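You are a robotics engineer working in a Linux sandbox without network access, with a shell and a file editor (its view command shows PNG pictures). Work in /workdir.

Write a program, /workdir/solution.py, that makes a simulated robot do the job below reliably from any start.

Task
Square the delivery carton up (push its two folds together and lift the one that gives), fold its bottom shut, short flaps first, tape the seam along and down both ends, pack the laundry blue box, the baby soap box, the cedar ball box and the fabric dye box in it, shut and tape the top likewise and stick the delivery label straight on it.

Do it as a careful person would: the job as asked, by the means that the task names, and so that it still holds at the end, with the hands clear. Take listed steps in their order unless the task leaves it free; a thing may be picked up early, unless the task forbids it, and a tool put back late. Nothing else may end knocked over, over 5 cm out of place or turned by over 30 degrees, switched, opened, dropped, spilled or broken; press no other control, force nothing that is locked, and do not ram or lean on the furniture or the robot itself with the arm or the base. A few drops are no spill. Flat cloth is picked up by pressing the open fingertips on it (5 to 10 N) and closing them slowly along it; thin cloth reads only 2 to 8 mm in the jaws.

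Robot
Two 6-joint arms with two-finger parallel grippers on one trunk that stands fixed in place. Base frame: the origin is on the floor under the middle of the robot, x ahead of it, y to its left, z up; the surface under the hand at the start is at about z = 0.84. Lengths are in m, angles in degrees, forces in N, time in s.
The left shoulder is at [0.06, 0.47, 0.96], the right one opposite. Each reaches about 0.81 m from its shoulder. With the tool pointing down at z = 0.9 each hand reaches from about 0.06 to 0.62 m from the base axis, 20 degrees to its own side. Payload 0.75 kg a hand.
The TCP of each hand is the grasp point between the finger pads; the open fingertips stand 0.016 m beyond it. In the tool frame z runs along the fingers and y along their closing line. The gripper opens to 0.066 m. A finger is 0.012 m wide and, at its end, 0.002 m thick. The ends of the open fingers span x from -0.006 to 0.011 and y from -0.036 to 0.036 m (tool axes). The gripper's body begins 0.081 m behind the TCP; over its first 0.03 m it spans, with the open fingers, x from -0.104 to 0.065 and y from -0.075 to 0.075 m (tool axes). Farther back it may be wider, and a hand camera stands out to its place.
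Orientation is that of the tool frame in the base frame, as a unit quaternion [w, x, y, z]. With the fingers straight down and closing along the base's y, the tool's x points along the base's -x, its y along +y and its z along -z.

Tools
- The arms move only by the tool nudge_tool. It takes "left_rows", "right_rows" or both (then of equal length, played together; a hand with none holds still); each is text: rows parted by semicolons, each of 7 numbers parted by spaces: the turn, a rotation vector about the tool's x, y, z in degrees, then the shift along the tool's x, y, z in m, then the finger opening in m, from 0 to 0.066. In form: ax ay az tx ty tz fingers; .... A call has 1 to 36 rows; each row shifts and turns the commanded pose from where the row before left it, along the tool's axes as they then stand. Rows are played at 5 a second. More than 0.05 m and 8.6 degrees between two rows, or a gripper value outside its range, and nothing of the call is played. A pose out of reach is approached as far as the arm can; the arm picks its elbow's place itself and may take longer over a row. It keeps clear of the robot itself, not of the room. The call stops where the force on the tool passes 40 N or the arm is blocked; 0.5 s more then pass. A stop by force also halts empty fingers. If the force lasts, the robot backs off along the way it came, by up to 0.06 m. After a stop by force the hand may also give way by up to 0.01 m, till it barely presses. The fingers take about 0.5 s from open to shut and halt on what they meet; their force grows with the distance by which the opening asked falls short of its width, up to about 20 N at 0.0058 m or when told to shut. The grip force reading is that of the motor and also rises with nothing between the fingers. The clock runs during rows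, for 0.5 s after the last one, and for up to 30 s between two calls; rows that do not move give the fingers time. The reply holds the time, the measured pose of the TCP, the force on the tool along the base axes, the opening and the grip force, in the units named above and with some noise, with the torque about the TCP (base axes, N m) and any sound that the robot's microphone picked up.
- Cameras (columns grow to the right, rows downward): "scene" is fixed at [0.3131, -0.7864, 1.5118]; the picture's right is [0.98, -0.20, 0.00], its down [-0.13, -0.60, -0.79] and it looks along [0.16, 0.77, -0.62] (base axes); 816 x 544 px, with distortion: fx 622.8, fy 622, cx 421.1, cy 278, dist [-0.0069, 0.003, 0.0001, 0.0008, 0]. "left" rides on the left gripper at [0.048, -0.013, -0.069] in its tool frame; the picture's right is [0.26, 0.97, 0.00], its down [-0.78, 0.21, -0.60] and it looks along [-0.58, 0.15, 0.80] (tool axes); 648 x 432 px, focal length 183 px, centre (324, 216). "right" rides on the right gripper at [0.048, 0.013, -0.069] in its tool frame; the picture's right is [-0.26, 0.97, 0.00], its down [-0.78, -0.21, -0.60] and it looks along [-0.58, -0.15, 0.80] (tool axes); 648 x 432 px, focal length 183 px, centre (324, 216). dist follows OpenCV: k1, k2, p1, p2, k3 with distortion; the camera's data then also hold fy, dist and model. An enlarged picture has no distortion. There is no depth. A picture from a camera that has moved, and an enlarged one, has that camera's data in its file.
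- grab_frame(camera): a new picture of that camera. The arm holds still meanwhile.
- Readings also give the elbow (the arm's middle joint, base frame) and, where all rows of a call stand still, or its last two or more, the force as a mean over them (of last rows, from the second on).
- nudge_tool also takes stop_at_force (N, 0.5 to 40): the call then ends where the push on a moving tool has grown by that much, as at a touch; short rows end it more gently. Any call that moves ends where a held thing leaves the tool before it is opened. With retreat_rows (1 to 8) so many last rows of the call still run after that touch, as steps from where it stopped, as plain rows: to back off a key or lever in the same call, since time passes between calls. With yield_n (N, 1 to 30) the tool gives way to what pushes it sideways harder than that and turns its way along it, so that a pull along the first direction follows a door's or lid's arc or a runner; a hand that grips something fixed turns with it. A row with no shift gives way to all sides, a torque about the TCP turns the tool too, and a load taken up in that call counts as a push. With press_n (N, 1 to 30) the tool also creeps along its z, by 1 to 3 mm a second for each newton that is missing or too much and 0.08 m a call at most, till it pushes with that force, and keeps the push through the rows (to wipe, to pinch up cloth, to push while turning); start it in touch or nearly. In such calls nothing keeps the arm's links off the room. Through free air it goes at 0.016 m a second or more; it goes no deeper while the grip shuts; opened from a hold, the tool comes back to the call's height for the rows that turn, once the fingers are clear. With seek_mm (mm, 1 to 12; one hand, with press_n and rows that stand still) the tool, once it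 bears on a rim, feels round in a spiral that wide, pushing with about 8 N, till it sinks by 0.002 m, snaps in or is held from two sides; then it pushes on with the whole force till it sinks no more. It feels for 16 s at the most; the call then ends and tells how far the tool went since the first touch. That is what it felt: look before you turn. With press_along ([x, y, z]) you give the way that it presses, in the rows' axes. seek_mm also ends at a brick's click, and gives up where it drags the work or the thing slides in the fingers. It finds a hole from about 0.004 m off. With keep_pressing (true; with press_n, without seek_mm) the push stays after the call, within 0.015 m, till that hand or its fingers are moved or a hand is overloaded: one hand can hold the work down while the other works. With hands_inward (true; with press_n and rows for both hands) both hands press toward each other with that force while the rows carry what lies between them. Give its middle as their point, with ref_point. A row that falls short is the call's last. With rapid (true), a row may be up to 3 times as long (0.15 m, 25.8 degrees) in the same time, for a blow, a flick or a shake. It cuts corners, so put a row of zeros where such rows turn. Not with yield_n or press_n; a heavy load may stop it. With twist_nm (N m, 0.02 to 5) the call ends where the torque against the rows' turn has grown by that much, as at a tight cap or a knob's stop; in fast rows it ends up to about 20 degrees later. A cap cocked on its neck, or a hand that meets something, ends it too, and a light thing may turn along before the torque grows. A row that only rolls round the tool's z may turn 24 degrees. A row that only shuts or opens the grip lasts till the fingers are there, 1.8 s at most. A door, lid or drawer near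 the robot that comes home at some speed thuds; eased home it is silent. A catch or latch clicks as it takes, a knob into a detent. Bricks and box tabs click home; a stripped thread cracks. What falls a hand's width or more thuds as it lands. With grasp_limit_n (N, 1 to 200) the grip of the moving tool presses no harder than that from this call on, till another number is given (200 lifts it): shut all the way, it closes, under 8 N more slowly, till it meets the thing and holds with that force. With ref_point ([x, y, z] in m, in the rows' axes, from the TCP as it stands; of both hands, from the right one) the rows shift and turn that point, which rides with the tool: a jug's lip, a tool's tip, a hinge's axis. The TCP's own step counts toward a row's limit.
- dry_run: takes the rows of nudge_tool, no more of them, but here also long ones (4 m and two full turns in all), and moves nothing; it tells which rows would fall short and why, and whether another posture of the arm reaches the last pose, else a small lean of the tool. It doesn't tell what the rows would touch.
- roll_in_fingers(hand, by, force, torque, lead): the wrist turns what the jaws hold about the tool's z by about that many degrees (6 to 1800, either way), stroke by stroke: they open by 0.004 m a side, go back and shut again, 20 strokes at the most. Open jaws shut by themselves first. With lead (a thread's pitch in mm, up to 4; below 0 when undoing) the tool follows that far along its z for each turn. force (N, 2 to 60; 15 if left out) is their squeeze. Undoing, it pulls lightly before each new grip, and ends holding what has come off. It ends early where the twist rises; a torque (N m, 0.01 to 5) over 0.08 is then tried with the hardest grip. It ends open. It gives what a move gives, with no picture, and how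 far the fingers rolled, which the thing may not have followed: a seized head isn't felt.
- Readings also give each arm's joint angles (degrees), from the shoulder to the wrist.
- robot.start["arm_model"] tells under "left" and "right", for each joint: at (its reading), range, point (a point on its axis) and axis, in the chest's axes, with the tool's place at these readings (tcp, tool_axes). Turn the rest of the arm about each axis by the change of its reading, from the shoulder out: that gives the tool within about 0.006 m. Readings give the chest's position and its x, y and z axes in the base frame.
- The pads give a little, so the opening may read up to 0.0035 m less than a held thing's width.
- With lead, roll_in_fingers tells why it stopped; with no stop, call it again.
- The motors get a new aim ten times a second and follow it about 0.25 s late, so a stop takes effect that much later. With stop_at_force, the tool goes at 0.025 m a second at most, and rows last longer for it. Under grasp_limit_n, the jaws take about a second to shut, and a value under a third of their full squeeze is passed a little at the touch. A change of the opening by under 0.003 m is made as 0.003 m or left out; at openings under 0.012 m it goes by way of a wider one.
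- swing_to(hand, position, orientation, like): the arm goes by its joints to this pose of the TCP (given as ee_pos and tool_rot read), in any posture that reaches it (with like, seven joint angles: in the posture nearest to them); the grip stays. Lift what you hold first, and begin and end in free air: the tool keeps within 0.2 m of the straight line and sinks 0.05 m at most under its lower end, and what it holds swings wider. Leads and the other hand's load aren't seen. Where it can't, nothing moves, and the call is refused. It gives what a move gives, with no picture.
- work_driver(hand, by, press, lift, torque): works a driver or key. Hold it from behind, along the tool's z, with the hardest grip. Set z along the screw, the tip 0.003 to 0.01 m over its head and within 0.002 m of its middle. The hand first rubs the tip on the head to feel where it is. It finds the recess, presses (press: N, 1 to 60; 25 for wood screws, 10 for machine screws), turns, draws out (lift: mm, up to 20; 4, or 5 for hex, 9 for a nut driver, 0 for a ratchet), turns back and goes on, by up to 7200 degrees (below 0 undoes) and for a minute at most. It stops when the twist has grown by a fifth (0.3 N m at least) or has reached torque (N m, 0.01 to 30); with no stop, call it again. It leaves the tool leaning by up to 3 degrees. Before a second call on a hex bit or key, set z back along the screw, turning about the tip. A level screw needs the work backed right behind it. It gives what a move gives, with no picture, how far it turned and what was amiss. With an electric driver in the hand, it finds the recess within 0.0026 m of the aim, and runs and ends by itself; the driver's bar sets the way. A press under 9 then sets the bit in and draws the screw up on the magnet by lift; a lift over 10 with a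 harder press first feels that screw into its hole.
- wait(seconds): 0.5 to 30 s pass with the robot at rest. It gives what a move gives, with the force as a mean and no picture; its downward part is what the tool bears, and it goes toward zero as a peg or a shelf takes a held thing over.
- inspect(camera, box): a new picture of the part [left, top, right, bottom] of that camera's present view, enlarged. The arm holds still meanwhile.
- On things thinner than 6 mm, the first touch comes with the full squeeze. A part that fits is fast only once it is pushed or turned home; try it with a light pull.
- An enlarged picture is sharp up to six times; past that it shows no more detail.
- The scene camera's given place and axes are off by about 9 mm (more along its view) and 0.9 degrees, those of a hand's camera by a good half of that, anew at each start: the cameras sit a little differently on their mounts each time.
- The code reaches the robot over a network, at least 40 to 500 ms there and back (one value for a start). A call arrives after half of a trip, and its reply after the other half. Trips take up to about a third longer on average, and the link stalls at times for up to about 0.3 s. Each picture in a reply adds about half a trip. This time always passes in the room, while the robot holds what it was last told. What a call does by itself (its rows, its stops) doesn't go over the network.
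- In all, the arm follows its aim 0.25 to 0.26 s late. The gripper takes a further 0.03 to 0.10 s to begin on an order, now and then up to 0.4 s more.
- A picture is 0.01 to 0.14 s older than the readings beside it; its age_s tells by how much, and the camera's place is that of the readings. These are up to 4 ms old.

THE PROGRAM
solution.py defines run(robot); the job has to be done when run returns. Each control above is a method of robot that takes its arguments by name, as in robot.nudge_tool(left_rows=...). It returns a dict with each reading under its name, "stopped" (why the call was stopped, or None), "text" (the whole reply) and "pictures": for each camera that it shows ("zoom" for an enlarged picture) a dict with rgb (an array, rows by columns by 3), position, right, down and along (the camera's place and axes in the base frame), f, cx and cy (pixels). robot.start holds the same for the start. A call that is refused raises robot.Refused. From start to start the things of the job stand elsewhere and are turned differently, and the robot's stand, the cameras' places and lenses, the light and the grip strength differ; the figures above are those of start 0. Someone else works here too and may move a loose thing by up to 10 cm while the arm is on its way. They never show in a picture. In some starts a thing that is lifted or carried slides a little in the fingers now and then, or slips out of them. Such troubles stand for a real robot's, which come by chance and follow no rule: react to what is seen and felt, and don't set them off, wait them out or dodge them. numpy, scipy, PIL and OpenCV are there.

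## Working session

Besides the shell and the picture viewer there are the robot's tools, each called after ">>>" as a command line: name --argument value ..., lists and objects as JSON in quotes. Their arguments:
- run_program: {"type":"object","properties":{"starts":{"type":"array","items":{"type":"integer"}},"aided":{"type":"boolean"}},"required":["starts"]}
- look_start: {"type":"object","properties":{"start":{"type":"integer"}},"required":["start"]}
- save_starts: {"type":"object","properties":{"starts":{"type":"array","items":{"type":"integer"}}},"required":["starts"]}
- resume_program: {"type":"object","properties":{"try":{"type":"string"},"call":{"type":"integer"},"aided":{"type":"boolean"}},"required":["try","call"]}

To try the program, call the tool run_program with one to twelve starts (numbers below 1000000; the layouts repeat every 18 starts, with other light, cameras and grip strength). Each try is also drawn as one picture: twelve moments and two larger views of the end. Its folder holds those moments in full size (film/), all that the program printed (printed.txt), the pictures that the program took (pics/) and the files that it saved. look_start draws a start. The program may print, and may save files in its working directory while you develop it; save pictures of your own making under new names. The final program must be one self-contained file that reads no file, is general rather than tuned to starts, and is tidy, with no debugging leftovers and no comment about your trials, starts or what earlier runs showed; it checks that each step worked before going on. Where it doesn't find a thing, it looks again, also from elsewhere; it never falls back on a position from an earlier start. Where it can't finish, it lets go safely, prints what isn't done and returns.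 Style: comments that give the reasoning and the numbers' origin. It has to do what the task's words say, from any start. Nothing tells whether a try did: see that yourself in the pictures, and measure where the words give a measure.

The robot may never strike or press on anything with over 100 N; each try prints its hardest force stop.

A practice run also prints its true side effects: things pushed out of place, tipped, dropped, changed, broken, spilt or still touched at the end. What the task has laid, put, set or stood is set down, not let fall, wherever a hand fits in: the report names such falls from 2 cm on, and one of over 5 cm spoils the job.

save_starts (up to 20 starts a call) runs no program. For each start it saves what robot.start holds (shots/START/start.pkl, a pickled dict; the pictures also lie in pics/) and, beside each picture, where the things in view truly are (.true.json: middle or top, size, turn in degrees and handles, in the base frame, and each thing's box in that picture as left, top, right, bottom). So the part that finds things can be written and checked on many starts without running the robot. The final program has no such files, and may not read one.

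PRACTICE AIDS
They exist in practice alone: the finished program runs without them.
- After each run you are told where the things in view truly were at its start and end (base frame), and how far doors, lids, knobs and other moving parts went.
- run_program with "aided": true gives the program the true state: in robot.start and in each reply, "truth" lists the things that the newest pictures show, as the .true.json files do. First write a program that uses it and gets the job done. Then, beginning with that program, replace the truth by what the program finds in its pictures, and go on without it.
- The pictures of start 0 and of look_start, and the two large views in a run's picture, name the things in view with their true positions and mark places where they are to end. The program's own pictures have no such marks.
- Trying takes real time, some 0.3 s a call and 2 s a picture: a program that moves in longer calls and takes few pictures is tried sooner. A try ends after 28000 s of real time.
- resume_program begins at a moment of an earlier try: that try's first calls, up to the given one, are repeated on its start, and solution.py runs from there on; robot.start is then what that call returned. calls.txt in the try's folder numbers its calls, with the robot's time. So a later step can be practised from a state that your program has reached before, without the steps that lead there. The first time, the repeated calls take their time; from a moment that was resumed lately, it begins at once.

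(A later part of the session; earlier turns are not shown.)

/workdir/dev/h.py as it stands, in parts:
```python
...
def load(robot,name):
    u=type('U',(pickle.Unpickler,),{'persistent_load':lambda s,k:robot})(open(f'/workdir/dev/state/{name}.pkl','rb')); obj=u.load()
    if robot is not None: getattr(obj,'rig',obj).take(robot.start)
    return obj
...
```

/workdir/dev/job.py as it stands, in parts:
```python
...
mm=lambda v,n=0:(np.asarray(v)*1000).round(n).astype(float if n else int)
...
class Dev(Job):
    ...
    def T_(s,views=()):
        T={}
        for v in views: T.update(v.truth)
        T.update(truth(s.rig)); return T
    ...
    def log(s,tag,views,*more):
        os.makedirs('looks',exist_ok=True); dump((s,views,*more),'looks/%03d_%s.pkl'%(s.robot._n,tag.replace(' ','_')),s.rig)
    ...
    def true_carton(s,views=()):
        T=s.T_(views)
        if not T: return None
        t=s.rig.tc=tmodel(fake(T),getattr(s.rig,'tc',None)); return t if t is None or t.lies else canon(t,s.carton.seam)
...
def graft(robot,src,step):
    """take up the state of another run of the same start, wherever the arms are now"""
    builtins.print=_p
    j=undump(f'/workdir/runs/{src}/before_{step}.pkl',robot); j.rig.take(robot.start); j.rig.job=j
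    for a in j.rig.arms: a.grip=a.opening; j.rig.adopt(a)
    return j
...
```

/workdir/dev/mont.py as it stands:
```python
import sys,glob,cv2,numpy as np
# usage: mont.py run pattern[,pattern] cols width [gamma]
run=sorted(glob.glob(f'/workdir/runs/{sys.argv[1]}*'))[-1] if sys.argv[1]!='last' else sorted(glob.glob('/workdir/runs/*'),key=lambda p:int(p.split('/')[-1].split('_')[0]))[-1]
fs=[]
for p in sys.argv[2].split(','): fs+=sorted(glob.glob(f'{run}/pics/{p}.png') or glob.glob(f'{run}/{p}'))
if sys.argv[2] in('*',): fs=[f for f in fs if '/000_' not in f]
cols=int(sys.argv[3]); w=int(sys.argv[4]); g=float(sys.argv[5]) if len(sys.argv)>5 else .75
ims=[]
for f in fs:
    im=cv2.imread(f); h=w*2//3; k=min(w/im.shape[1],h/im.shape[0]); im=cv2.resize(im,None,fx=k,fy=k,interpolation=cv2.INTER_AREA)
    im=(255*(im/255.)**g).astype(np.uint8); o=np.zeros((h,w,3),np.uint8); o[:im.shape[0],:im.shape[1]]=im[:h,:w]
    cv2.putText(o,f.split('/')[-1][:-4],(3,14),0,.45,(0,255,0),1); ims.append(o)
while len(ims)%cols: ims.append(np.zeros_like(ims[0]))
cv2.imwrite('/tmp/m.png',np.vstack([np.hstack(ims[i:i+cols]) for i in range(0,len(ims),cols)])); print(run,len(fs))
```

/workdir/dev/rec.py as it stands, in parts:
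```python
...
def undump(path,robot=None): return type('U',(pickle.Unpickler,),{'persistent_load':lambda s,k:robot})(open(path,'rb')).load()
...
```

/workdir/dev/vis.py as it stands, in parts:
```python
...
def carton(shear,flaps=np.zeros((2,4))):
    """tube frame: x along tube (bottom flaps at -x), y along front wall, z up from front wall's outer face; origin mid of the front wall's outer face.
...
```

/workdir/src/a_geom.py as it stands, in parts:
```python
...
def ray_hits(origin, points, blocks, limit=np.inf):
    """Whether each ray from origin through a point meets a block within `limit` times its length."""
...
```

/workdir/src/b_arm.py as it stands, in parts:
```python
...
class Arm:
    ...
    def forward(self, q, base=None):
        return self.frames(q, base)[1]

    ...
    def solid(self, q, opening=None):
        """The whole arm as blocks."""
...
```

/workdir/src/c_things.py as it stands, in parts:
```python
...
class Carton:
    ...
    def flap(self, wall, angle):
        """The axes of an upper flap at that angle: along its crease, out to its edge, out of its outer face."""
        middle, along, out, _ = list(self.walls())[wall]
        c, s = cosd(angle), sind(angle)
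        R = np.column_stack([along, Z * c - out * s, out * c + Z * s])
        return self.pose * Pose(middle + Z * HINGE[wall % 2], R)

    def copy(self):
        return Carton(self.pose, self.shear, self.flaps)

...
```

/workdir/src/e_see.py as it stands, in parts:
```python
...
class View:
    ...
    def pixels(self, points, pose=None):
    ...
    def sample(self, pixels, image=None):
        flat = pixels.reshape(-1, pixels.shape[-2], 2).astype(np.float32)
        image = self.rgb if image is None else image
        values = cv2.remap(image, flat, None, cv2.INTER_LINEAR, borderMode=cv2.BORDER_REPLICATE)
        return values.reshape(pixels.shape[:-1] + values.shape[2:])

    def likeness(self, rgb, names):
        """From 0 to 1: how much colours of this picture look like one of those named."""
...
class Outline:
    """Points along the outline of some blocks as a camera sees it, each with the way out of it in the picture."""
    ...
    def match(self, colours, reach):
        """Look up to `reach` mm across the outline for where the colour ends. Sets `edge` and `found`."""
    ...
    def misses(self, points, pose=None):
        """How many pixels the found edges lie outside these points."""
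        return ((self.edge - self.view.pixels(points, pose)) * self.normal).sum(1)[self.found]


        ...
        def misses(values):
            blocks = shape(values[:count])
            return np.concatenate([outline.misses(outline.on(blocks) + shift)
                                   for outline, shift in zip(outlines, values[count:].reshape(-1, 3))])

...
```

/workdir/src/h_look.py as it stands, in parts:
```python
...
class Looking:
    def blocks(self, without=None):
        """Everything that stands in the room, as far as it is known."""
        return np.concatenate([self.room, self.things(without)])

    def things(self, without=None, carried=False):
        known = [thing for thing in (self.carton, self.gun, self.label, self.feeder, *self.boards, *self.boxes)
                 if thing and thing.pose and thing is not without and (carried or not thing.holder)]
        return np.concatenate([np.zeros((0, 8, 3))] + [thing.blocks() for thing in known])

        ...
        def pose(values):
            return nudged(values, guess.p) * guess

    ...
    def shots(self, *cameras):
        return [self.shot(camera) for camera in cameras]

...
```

```bash
cd /workdir; cat > dev/ov.py <<'EOF'
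"""python3 dev/ov.py PKL...: carton looks with the fitted outline; green = on an edge, red = not -> /tmp/m.png"""
import sys; sys.path.insert(0,'/workdir/dev')
from job import *
rows=[]
for f in sys.argv[1:]:
    j,views,c0,c,t=undump(f); ims=[]
    for v in views:
        im=np.clip(v.raw,0,255).astype(np.uint8).copy(); o=Outline(v,c.blocks(),j.things(j.carton,True)).match(c.colours,3)
        ok=np.zeros(len(o.at),bool); ok[o.found]=np.abs(o.misses(o.points))<2
        for p,k in zip(o.at,ok): cv2.circle(im,tuple(np.round(p).astype(int)),2,(0,255,0) if k else (255,0,0),-1)
        ims.append(cv2.resize(im,(648,432))); print(v.camera,len(o.at),o.found.sum(),ok.sum(),end=' | ')
    print(); rows.append(np.hstack(ims))
cv2.imwrite('/tmp/m.png',np.vstack(rows)[...,::-1])
EOF
python3 dev/ov.py runs/156_start4051/looks/326_carton.pkl; sed -n 128,150p src/n_tape.py; sed -n 286,322p src/n_tape.py; grep -n "track_carton" src/*.py
```

```text
left 33 26 26 | scene 70 17 11 | 
        """The fingers toe in, so the jaws are forced open as the handle slides toward their tips."""
        return self.right.opening > self.right.load[2] + 0.002 or abs(self.gun.in_hand.R[2, 0]) > sind(9)

    def check_gun(self):
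        if self.gun_has_slid():
            raise Trouble('the gun has slid in the jaws')

    def gun_has_shifted(self):
        """Over the carton the cameras see the gun to about 5 mm only, so just a larger change is believed."""
        before = self.gun.in_hand
        self.see_held(self.gun, self.track_carton())
        if norm(self.gun.in_hand(ROLLER) - before(ROLLER)) < 0.009:
            self.gun.in_hand = before
        return self.gun.in_hand is not before

    def lay_gun(self, y):
        self.set_down(self.gun, self.overhanging(y), 0.05, FROM_ABOVE)

    def put_gun_back(self):
        if not self.gun.holder and abs(self.gun.pose.p[1] - self.gun_home.p[1]) > 0.06:
            self.take_gun()  # it cannot be slid up onto its board
        if self.gun.holder:
            self.lay_gun(self.gun_home.p[1])
        self.tape_tail()
        self.strips, self.in_one_piece = self.strips + 1, in_one_piece
        self.cut_tape()
        self.lay_gun(aside)

    def is_taped(self):
        # A shut flap is seen to 11 degrees; a loose one rests below 65.
        if self.carton.flaps[TOP, [FAR, NEAR]].min() < 76:
            return False
        if not (self.in_one_piece and self.shows_tape()):
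            if self.strips < 3:
                return False
            print('! Even after three strips, the tape does not show everywhere.')
        self.strips = 0
        return True

    def tape_first_wall(self):
        self.lane = LANES[0]
        self.travel(self.right, self.roller(-END - 0.05, LID + 0.01, -90, -48, 0), like=vec(0, 0, 90, 90, 60, 110))
        self.check_gun()
        self.gun_has_shifted()
        self.roll(-END - 0.01, TAIL, -90, -55, 0)
        lower, tail, middle, upper, edge = [(-END, z, -90, -55, 6.5)
                                            for z in (TAIL - 0.008, TAIL, LID - 0.031, LID - 0.014, LID - 0.006)]
        self.press_tape([tail, middle], 2, [lower, middle])
        self.track_carton()  # the roller tips it by up to 3 degrees
        self.press_tape([upper], 1, [edge])

    def tape_lid(self):
        carton, rig, left, right = self.carton, self.rig, self.left, self.right
        heard, start, end = rig.heard['rip'], (-END - 0.002, LID, -70, -35, 0), (-END + 0.006, LID + 0.005, 0, 30, 0)
        rig.move({right: self.roller(*start)}, speed=0.06)
        rig.follow({right: self.over_the_top(start, end)})
        self.track_carton()  # if the tape's pull had tipped it, it has now dropped back
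        self.roll(*end)
        # It has to stick right at the first edge, or it is cut there. The long flaps end 7 mm short of the last one.
        places = [(x, LID, 0, np.interp(x, (-END, -0.03, END), (31, 12, 31)), 6)
src/h_look.py:289:    def track_carton(self):
src/n_tape.py:138:        self.see_held(self.gun, self.track_carton())
src/n_tape.py:311:        self.track_carton()  # the roller tips it by up to 3 degrees
src/n_tape.py:319:        self.track_carton()  # if the tape's pull had tipped it, it has now dropped back
src/n_tape.py:332:        self.track_carton()
src/n_tape.py:334:        self.track_carton()
```

View /tmp/m.png

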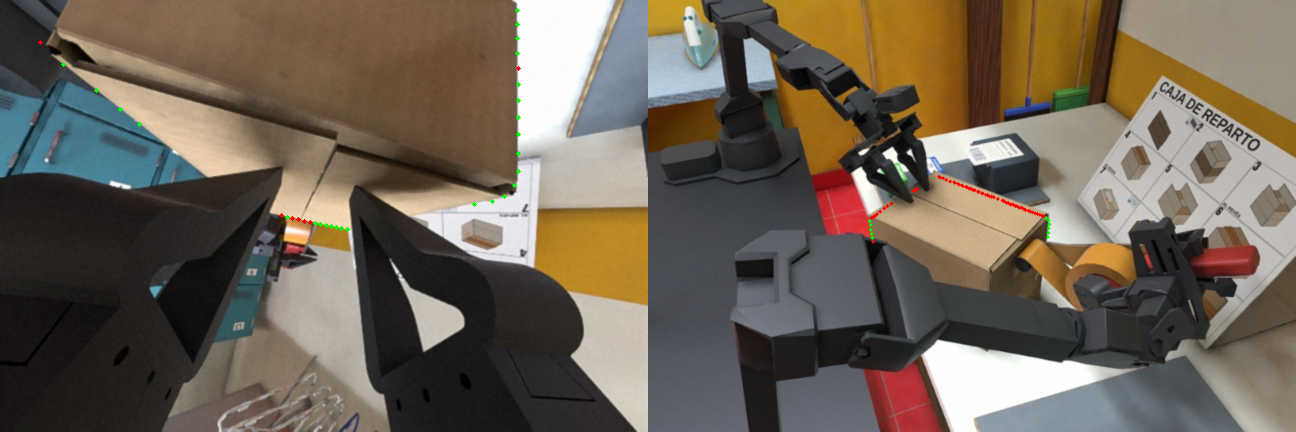

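```bash
cd /workdir; cat > /tmp/t4.py <<'EOF'
import sys; sys.path.insert(0,'/workdir/dev')
from job import *
j,views,c0,c,t=undump('runs/156_start4051/looks/326_carton.pkl'); v=views[1]
print(j.rig.tints,c.colours)
o=Outline(v,c.blocks(),j.things(j.carton,True)).match(c.colours,3)
for k in np.flatnonzero(~o.found)[::12]:
    line=o.at[k]+o.normal[k]*np.arange(-8,9,2)[:,None]; rgb=v.sample(line)
    print(o.at[k].round(),o.scale[k].round(2),v.likeness(rgb,c.colours).round(1),rgb[[0,-1]].round().tolist(), (np.log(rgb[0]+4)[::2]-np.log(rgb[0,1]+4)).round(2))
EOF
python3 /tmp/t4.py; sed -n 1,96p src/f_calibrate.py | grep -n -i "tint" -B6 -A6 | head -60; grep -n "colours" src/c_things.py
```

```text
{'scene': array([1., 1., 1.]), 'left': array([0.922, 0.923, 0.901]), 'right': array([1.05 , 1.   , 0.995])} ['card', 'tape']
[371. 224.] 0.72 [1. 1. 1. 1. 1. 1. 1. 0. 0.] [[179.0, 154.0, 119.0], [82.0, 95.0, 122.0]] [ 0.14 -0.26]
[430. 247.] 0.76 [1.  1.  1.  1.  1.  1.  1.  0.7 0. ] [[209.0, 182.0, 142.0], [43.0, 45.0, 48.0]] [ 0.13 -0.24]
[496. 271.] 0.8 [1.  1.  1.  1.  1.  1.  1.  0.1 0. ] [[112.0, 95.0, 72.0], [208.0, 210.0, 203.0]] [ 0.16 -0.27]
[453. 255.] 0.78 [1.  1.  1.  1.  1.  1.  1.  0.1 0. ] [[208.0, 180.0, 140.0], [80.0, 87.0, 93.0]] [ 0.14 -0.24]
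[286. 271.] 0.8 [1.  0.9 1.  1.  1.  1.  0.8 0.  0. ] [[134.0, 110.0, 83.0], [246.0, 247.0, 239.0]] [ 0.19 -0.27]
7-
8-
9-def flat_blocks(values):
10-    return lying(on_table(values), 2).blocks()
11-
12-
13:def tint_of(views, place):
14-    """The gains for red, green and blue that set a camera's cast and exposure right, judged by the flat carton."""
15-    points = place([(x, y, 0.01) for x in np.linspace(-0.1, 0.1, 9) for y in np.linspace(-0.23, 0.08, 13)])
16-    rgb = np.concatenate([view.sample(view.pixels(points), view.raw)[view.sees(points)] for view in views])
17-    rgb = rgb[rgb[:, 0] > 1.1 * rgb[:, 2]]  # while the camera is still off, some points fall beside the card
18-    if len(rgb) < 15:
19-        return np.ones(3)
20-    log = np.log(rgb[rgb[:, 0] < 245] + 4)
21:    cast = np.median(log - log[:, 1:2], 0) - CARD_TINT if len(log) > 15 else 0 * X
22-    gains = np.exp(-np.clip(cast, -0.3, 0.3))
23-    blue = np.median(rgb[:, 2]) * gains[2]
24-    return gains * np.clip(blue, *CARD_BLUE) / blue
25-
26-
27-def calibrate(rig, views, place):
--
41-        return found
42-
43-    def adopt(values):
44-        rig.mount = values[34:40]
45-        for arm in rig.arms:
46-            arm.mount, arm.error, arm.base = settings(values)[arm]
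47:        for camera in rig.tints:
48:            rig.tints[camera] = tint_of([view for view in views if view.camera == camera], on_table(values[40:]))
49-        for view in views:
50-            view.update()
51-
52-    adopt(values)
53-    for reach in (None, 20, 10, 5, 3):
54-        blocks, outlines = flat_blocks(values[40:]), []
19:    name, colours, holder = 'carton', ['card', 'tape'], None
111:    def __init__(self, name, colours, size, parts=None, shape=None, handle=0 * X):
112:        self.name, self.colours, self.size, self.handle = name, colours, vec(*size), handle
114:        self.shape = self.parts if shape is None else shape  # the parts that have its colours
```

```bash
cd /workdir; grep -n "calibrated" -A2 runs/156_start4051/log.txt; sed -n 27,96p src/f_calibrate.py; cat > /tmp/t5.py <<'EOF'
import sys,glob; sys.path.insert(0,'/workdir/dev')
from job import *
j,V=undump(glob.glob('runs/156_start4051/looks/*_cal.pkl')[0]); v=V[0]; print(v.camera,j.rig.mount.round(1),v.pose.p)
im=np.clip(v.raw,0,255).astype(np.uint8).copy(); o=Outline(v,j.carton.blocks()).match(['card'],3); print(o.whole,len(o.at),o.found.sum())
for p,k in zip(o.at,o.found): cv2.circle(im,tuple(np.round(p).astype(int)),2,(0,255,0) if k else (255,0,0),-1)
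for b in v.hidden:
    P=v.pixels(b)
    for a,c in EDGES: cv2.line(im,tuple(np.round(P[a]).astype(int)),tuple(np.round(P[c]).astype(int)),(0,255,255),1)
cv2.imwrite('/tmp/m.png',im[...,::-1])
EOF
python3 /tmp/t5.py
```

```text
2:calibrated [0.452 -0.12 -0.897] [0.6 1. 1. 1. 0.98 0.88 0.99 0.96 0.89 1. 0.97 0.97 0.92 0.99 1. 0.87 1. 1. 0.88]
3-gauge [7 -5 0] -0.9 [[-0.1, -0.1, -0.4, -1.4, -3.5, 3.2], [-0.5, 0.1, 0.1, -1.0, -0.8, 1.3]]
4-[57] see gun 0.83 err [3.5 0.3 -0.1] yaw 1.4
def calibrate(rig, views, place):
    """Find what the joints' readings lack and how the cameras sit, from the outline of the flat carton.

    `place` is roughly where that lies. Returns it better, and for each view the share of the outline that agrees."""
    # Per arm: the joints' zeros are off by about 2 degrees, the camera by half of the scene camera's stated 9 mm and
    # 0.9 degrees, and the foot by a few millimetres and tenths of a degree.
    per_arm = [2.0] * 6 + [4.0] * 3 + [0.6] * 3 + [2.5] * 3 + [0.25] * 2
    spread = np.r_[per_arm, per_arm, [9.0] * 3, [0.9] * 3, 0.03, 0.03, 5]
    prior = values = np.r_[np.zeros(40), place]

    def settings(values):
        found = {None: (values[34:40],)}
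        for arm, own in zip(rig.arms, (values[:17], values[17:34])):
            found[arm] = own[6:12], own[:6], nudged(np.r_[own[12:], 0], arm.shoulder) * arm.drawn
        return found

    def adopt(values):
        rig.mount = values[34:40]
        for arm in rig.arms:
            arm.mount, arm.error, arm.base = settings(values)[arm]
        for camera in rig.tints:
            rig.tints[camera] = tint_of([view for view in views if view.camera == camera], on_table(values[40:]))
        for view in views:
            view.update()

    adopt(values)
    for reach in (None, 20, 10, 5, 3):
        blocks, outlines = flat_blocks(values[40:]), []
        for view in views:
            # At first a camera may be off by so much that the outline has to be searched for.
            seen = blocks if reach else sweep_for([view], blocks, ['card'], 0.064, (-8, -4, 0, 4, 8))[0](blocks)
            outlines.append(Outline(view, seen, step=0.012).match(['card', 'dark'], reach or 12))

        def misses(values):
            blocks, found = flat_blocks(values[40:]), settings(values)
            return np.concatenate([line.misses(line.on(blocks), line.view.placed(*found[line.view.arm]))
                                   for line in outlines])

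        values = solve(misses, values, spread, prior, max(0.5, (reach or 36) / 6))
        adopt(values)
    blocks = flat_blocks(values[40:])
    return values[40:], [(np.abs(line.misses(line.on(blocks))) < 1.3).sum() / max(len(line.at), 25)
                         for line in outlines]


def calibration_postures(arm, target, blocks, count=9):
    """Postures as unlike each other as can be from which the hand's camera sees the target, in a handy order."""
    random, found = np.random.default_rng(0), []
    for _ in range(8000):
        R = aim(random.uniform(-130, 130), random.uniform(10, 100),
                random.choice([0, 0, 90, -90, 180]) + random.uniform(-30, 30))
        # A camera has a free view along the fingers and a little toward the camera block.
        sight = R @ unit(vec(-0.3, 0, 1) + random.uniform(-0.25, 0.25, 3))
        pose = Pose(target - sight * random.uniform(0.17, 0.4), R)
        if (len(found) < 200 and sight[2] < -0.5 and TABLE + 0.15 < pose.p[2] < TABLE + 0.33
                and arm.stretch(pose) < REACH - 0.01):
            found += [q for q in arm.postures(pose, 20) if 15 < q[4] < 100 and abs(q[3]) < 120
                      and gap_to(arm, q, blocks) > 0.04]
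    if len(found) < 2 * count:
        raise Trouble(f'the {arm.name} hand cannot get a view of the carton')
    scaled = np.array(found) * vec(2, 2, 2, 0.7, 1, 0.7)
    apart = np.linalg.norm(scaled[:, None] - scaled, axis=2)
    chosen = [0]
    while len(chosen) < count:
        chosen.append(apart[:, chosen].min(1).argmax())
    way = [arm.q]
    while chosen:
        chosen.sort(key=lambda index: -np.abs(found[index] - way[-1]).max())
        way.append(found[chosen.pop()])
    return way[1:]
scene [ 3.5 -3.6 -1.2 -0.5 -0.4 -0.4] [ 0.157 -0.744  1.503]
144 23 23
```

View /tmp/m.png

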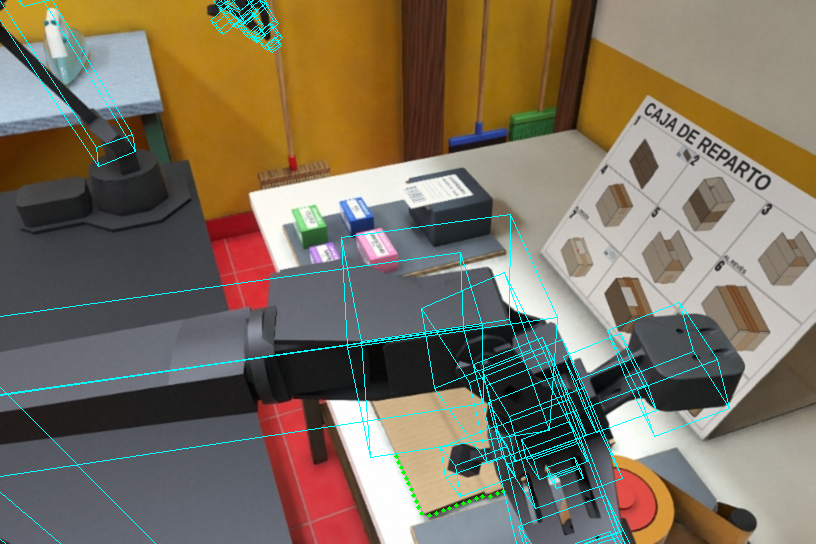

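```bash
cd /workdir; cat > /tmp/t6.py <<'EOF'
import sys,glob,json; sys.path.insert(0,'/workdir/dev')
from job import *
j,V=undump(glob.glob('runs/156_start4051/looks/*_cal.pkl')[0])
eyes={f.split('start')[1].split('/')[0]:vec(*json.load(open(f))['position']) for f in glob.glob('runs/*/pics/000_scene.json')}
E=np.array(list(eyes.values())); print(len(E),E.min(0),E.max(0),(E[:,1]>0).mean())
pts=np.array([(x,y,TABLE+.01) for x in np.linspace(.33,.6,7) for y in np.linspace(-.36,.02,9)])
print(j.right.forward(vec(-15,-25,110,0,70,0)).p, j.right.limits if hasattr(j.right,'limits') else [k for k in vars(j.right)])
H={}
for t in (15,-10,-30,35):
  for b,c,e in ((-25,110,70),(-45,140,50),(-25,135,45),(-60,150,60),(0,120,50)):
    h=[]
    for k,eye in eyes.items():
        S=np.concatenate([a.solid(vec(t*a.side,b,c,0,e,0)) for a in j.rig.arms]); h.append(ray_hits(eye,pts,S).mean())
    h=np.array(h); H[t,b,c,e]=h; q=vec(-t,b,c,0,e,0)
    print(t,b,c,e,j.right.forward(q).p.round(2),'mean %.2f  >.3: %.2f  >.6: %.2f'%(h.mean(),(h>.3).mean(),(h>.6).mean()))
h0=H[15,-25,110,70]
print([(k,round(x,2)) for k,x in zip(eyes,h0) if x>.5])
for k,h in sorted(H.items(),key=lambda p:np.minimum(h0,p[1]).mean())[:5]: m=np.minimum(h0,h); print(k,m.mean().round(3),m.max().round(2))
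EOF
python3 /tmp/t6.py
```

```text
128 [-0.238 -1.325  1.427] [0.405 1.136 2.317] 0.3046875
[ 0.359 -0.55   1.103] ['name', 'side', 'shoulder', 'signs', 'error', 'base', 'drawn', 'mount', 'blocks', 'body', 'load', 'grip', 'trail', 'trim', 'read', 'q', 'pose', 'force', 'opening', 'goal', 'q_goal', 'sent', 'told']
15 -25 110 70 [ 0.36 -0.55  1.1 ] mean 0.26  >.3: 0.36  >.6: 0.18
15 -45 140 50 [ 0.29 -0.53  1.02] mean 0.04  >.3: 0.02  >.6: 0.00
15 -25 135 45 [ 0.34 -0.55  0.97] mean 0.05  >.3: 0.04  >.6: 0.00
15 -60 150 60 [ 0.22 -0.51  0.99] mean 0.01  >.3: 0.00  >.6: 0.00
15 0 120 50 [ 0.4  -0.56  0.91] mean 0.07  >.3: 0.05  >.6: 0.00
-10 -25 110 70 [ 0.36 -0.42  1.1 ] mean 0.34  >.3: 0.62  >.6: 0.14
-10 -45 140 50 [ 0.3  -0.43  1.02] mean 0.09  >.3: 0.04  >.6: 0.00
-10 -25 135 45 [ 0.35 -0.42  0.97] mean 0.17  >.3: 0.20  >.6: 0.02
-10 -60 150 60 [ 0.23 -0.44  0.99] mean 0.01  >.3: 0.00  >.6: 0.00
-10 0 120 50 [ 0.41 -0.41  0.91] mean 0.27  >.3: 0.46  >.6: 0.06
-30 -25 110 70 [ 0.33 -0.31  1.1 ] mean 0.25  >.3: 0.33  >.6: 0.06
-30 -45 140 50 [ 0.27 -0.35  1.02] mean 0.06  >.3: 0.02  >.6: 0.00
-30 -25 135 45 [ 0.31 -0.32  0.97] mean 0.14  >.3: 0.09  >.6: 0.00
-30 -60 150 60 [ 0.21 -0.38  0.99] mean 0.00  >.3: 0.00  >.6: 0.00
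-30 0 120 50 [ 0.37 -0.29  0.91] mean 0.26  >.3: 0.47  >.6: 0.00
35 -25 110 70 [ 0.31 -0.65  1.1 ] mean 0.09  >.3: 0.11  >.6: 0.04
35 -45 140 50 [ 0.26 -0.61  1.02] mean 0.00  >.3: 0.00  >.6: 0.00
35 -25 135 45 [ 0.3  -0.64  0.97] mean 0.01  >.3: 0.00  >.6: 0.00
35 -60 150 60 [ 0.2  -0.57  0.99] mean 0.00  >.3: 0.00  >.6: 0.00
35 0 120 50 [ 0.35 -0.67  0.91] mean 0.01  >.3: 0.00  >.6: 0.00
[('8', np.float64(0.68)), ('4004', np.float64(0.92)), ('3008', np.float64(0.51)), ('4035', np.float64(0.65)), ('47', np.float64(0.87)), ('142', np.float64(0.65)), ('9', np.float64(0.65)), ('4021', np.float64(0.84)), ('23', np.float64(0.6)), ('4022', np.float64(0.67)), ('19', np.float64(0.73)), ('1001', np.float64(0.75)), ('16', np.float64(0.7)), ('2024', np.float64(0.54)), ('2032', np.float64(0.59)), ('4008', np.float64(0.68)), ('4017', np.float64(0.76)), ('4007', np.float64(0.71)), ('3012', np.float64(0.63)), ('18', np.float64(0.68)), ('3001', np.float64(0.52)), ('4025', np.float64(0.51)), ('46', np.float64(0.57)), ('10', np.float64(0.78)), ('130', np.float64(0.62)), ('32', np.float64(0.56)), ('2016', np.float64(0.56)), ('2026', np.float64(0.59)), ('4010', np.float64(0.81)), ('4026', np.float64(0.73)), ('4014', np.float64(0.67)), ('4051', np.float64(0.95))]
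(35, -60, 150, 60) 0.0 0.03
(-30, -60, 150, 60) 0.004 0.06
(35, -45, 140, 50) 0.005 0.17
(15, -60, 150, 60) 0.005 0.11
(35, 0, 120, 50) 0.006 0.25
```

```bash
cd /workdir; grep -n "self.rest(" src/*.py; grep -n "LIMITS\|RANGE" src/b_arm.py | head -4; ls runs/155_start4059/pics | grep png | tail -74 | head -30| sed 's/.png//' | paste -sd' '; python3 dev/mont.py 155_start4059 '369_*,370_*,371_*,390_*,394_*,395_*,396_*,397_*,398_*' 3 500
```

```text
src/h_look.py:69:                self.rest(other)
src/h_look.py:71:                    self.rest(arm)
src/h_look.py:141:        self.rest(self.right)
src/z_job.py:148:            self.rest(arm)
307_left 308_scene 323_left 324_scene 353_left 357_right 358_scene 359_left 360_right 361_scene 363_right 369_left 370_right 371_scene 390_left 394_right 395_scene 396_left 397_right 398_scene 401_left 402_right 403_scene 409_left 411_right 412_scene 415_left 416_right 417_scene 423_left
/workdir/runs/155_start4059 9
```

View /tmp/m.png

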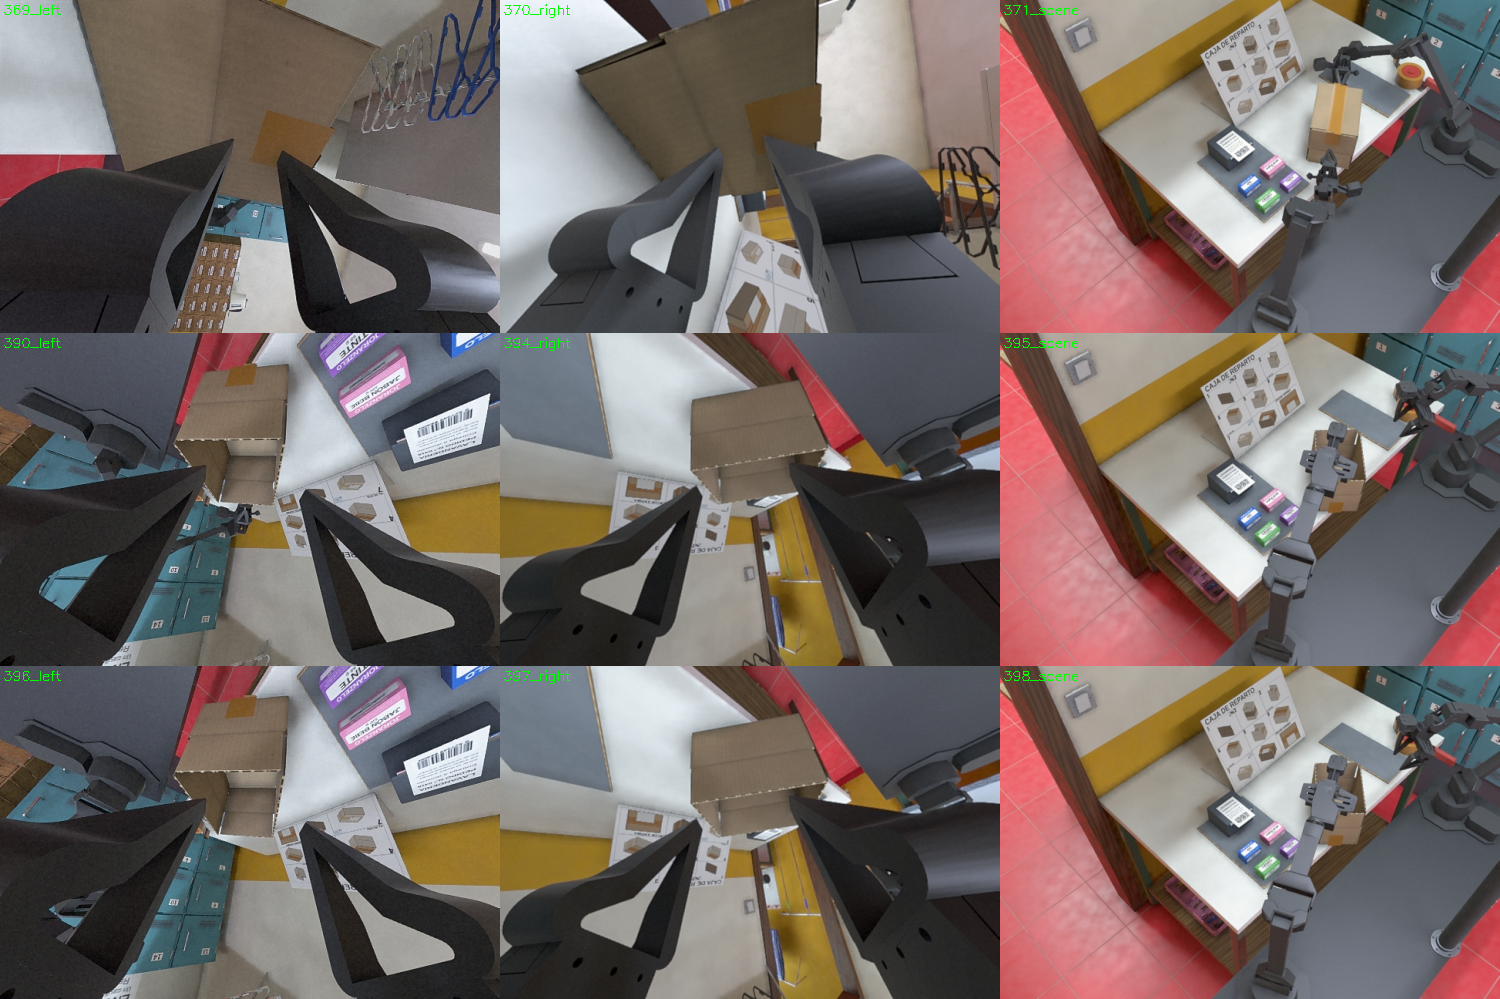

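```bash
cd /workdir; python3 dev/mont.py 155_start4059 '401_*,402_*,403_*,409_*,411_*,412_*,415_*,416_*,417_*' 3 480
```

```text
/workdir/runs/155_start4059 9
```

View /tmp/m.png

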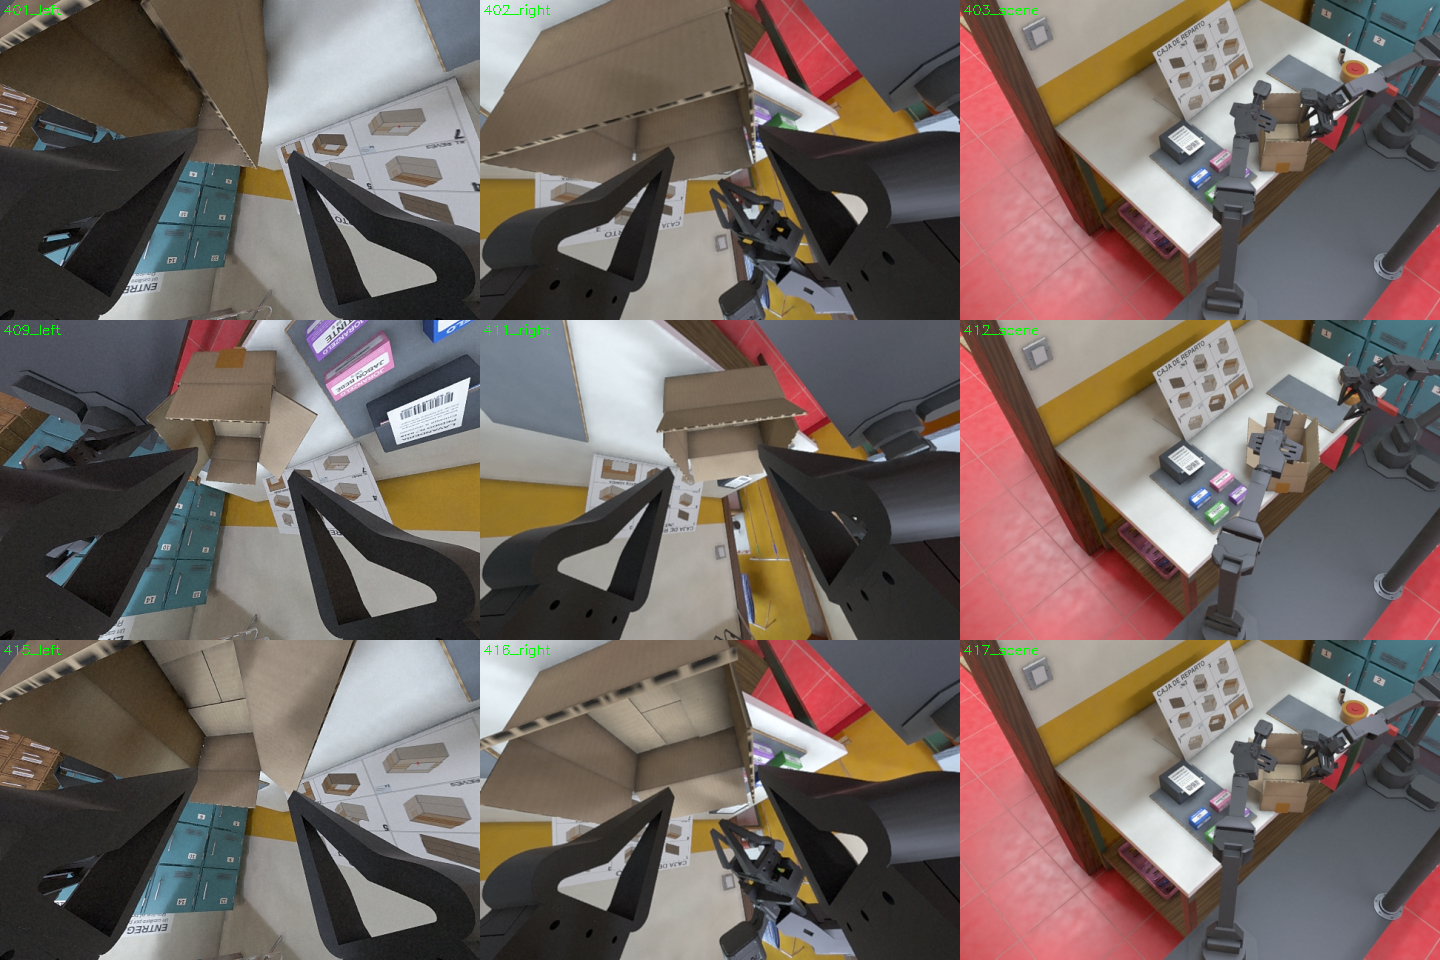

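```bash
cd /workdir; cat >> dev/job.py <<'EOF'
def probe(j,tag=''):
    """true carton, and the pushing finger edges in the axes of the long flaps"""
    V=j.shots('left','right','scene'); t=j.true_carton(V); T=j.T_(V)
    o=[tag,mm(t.pose.p),'seam %.0f'%t.seam,'up',t.pose.R[:,2].round(2),t.flaps[1].round()]
    for a,w,e in((j.left,FAR,vec(.0155,-.035,-.008)),(j.right,NEAR,vec(.0155,0,-.008))): o+=[a.name[0],mm(t.flap(w,t.flaps[1,w]).inv()(a.pose(e))-FLAP*Y)]
    print(*o); return t
EOF
cat > solution.py <<'EOF'
import sys; sys.path.insert(0,'/workdir/dev')  #base 374
from job import *
def run(robot):
    j=graft(robot,'156_start4059','spread'); print('edge',j.table_edge,mm(j.carton.pose.p)); probe(j)
EOF
```

```text
(no output)
```

>>> resume_program --try "155_start4059" --call 374 --aided true

```text
start 4059: the program ran to its end; ended at 552 s after 3 calls; force stops 0; side effects: pc carton back top is still touched; pc carton front top is still touched; picture: runs/157_start4059/film.png
truly, at the start (base frame, m): delivery carton middle [0.445, -0.115, 0.842], turned -90.0 degrees; laundry blue box middle [0.434, 0.192, 0.869], turned -91.0 degrees; delivery carton inside top [0.4, -0.115, 0.918], turned -90.0 degrees; baby soap box middle [0.431, 0.082, 0.868], turned -91.0 degrees; cedar ball box middle [0.349, 0.195, 0.87], turned -91.0 degrees; fabric dye box middle [0.347, 0.085, 0.867], turned -91.0 degrees; delivery label middle [0.558, 0.134, 0.926], turned -91.0 degrees; delivery carton front bottom flap middle [0.356, -0.115, 0.842], turned to 0.0 degrees (shut 90.0, open 0.0); delivery carton left bottom flap middle [0.36, -0.08, 0.848], turned to 0.0 degrees (shut 90.0, open 0.0); delivery carton back bottom flap middle [0.356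, -0.265, 0.851], turned to 0.0 degrees (shut 90.0, open 0.0); delivery carton left wall middle [0.445, -0.08, 0.848], turned to 2.0 degrees (shut 90.0, open 0.0); delivery carton back wall middle [0.445, -0.265, 0.851], turned to 178.0 degrees (shut 90.0, open 0.0); delivery carton left top flap middle [0.53, -0.08, 0.848], turned to 0.0 degrees (shut 90.0, open 0.0); delivery carton front top flap middle [0.534, -0.115, 0.842], turned to 0.0 degrees (shut 90.0, open 0.0); delivery carton back top flap middle [0.534, -0.265, 0.851], turned to 0.0 degrees (shut 90.0, open 0.0); goods board middle [0.478, 0.136, 0.845], turned -91.0 degrees
truly, at the end (base frame, m): delivery carton middle [0.278, -0.184, 0.892], turned 132.0 degrees; laundry blue box middle [0.434, 0.192, 0.869], turned -91.0 degrees; baby soap box middle [0.431, 0.083, 0.868], turned -91.0 degrees; fabric dye box middle [0.347, 0.085, 0.867], turned -91.0 degrees; delivery label middle [0.558, 0.134, 0.926], turned -91.0 degrees; delivery carton back top flap middle [0.413, -0.052, 0.959], turned to -66.0 degrees (shut 90.0, open 0.0); delivery carton front top flap middle [0.254, -0.206, 0.963], turned to -57.8 degrees (shut 90.0, open 0.0); delivery carton right top flap middle [0.258, -0.048, 0.977], turned to 1.5 degrees (shut 90.0, open 0.0); delivery carton back wall middle [0.387, -0.076, 0.893], turned to 92.6 degrees (shut 90.0, open 0.0); delivery carton right wall middle [0.257, -0.047, 0.892], turned to 87.4 degrees (shut 90.0, open 0.0); delivery carton front bottom flap middle [0.306, -0.158, 0.842], turned to 90.3 degrees (shut 90.0, open 0.0); delivery carton back bottom flap middle [0.359, -0.102, 0.842], turned to 89.9 degrees (shut 90.0, open 0.0); goods board middle [0.478, 0.136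, 0.845], turned -91.0 degrees; delivery carton left top flap middle [0.407, -0.212, 0.977], turned to 1.4 degrees (shut 90.0, open 0.0); label feeder middle [0.584, 0.134, 0.888], turned -91.0 degrees; delivery carton left bottom flap middle [0.381, -0.185, 0.846], turned to 90.0 degrees (shut 90.0, open 0.0)
truly, parts that move: delivery carton front bottom flap turns from 90 (shut) to 0 (open) degrees: 0 at the start, -0.1 to 90.4 on the way, 90.3 at the end; delivery carton left bottom flap turns from 90 (shut) to 0 (open) degrees: 0 at the start, 0 to 152.4 on the way, 90 at the end; delivery carton back bottom flap turns from 90 (shut) to 0 (open) degrees: 0 at the start, 0 to 90.3 on the way, 89.9 at the end; delivery carton left wall turns from 90 (shut) to 0 (open) degrees: 2 at the start, 2 to 132.8 on the way, 87.4 at the end; delivery carton back wall turns from 90 (shut) to 0 (open) degrees: 178 at the start, 47.2 to 178 on the way, 92.6 at the end; delivery carton left top flap turns from 90 (shut) to 0 (open) degrees: 0 at the start, 0 to 2.3 on the way, 1.4 at the end; delivery carton front top flap turns from 90 (shut) to 0 (open) degrees: 0 at the start, -57.8 to 1.4 on the way, -57.8 at the end; delivery carton back top flap turns from 90 (shut) to 0 (open) degrees: 0 at the start, -66 to 4.2 on the way, -66 at the end
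```

```bash
cd /workdir; cat runs/157_start4059/log.txt; python3 dev/mont.py 157_start4059 '*' 3 560
```

```text
edge 0.2762089755979162 [345 -124 892]
 [340 -124 892] seam 133 up [-0. -0. 1.] [-66. 1. -58. 2.] l [-77 -5 -12] r [81 -3 -5]
/workdir/runs/157_start4059 3
```

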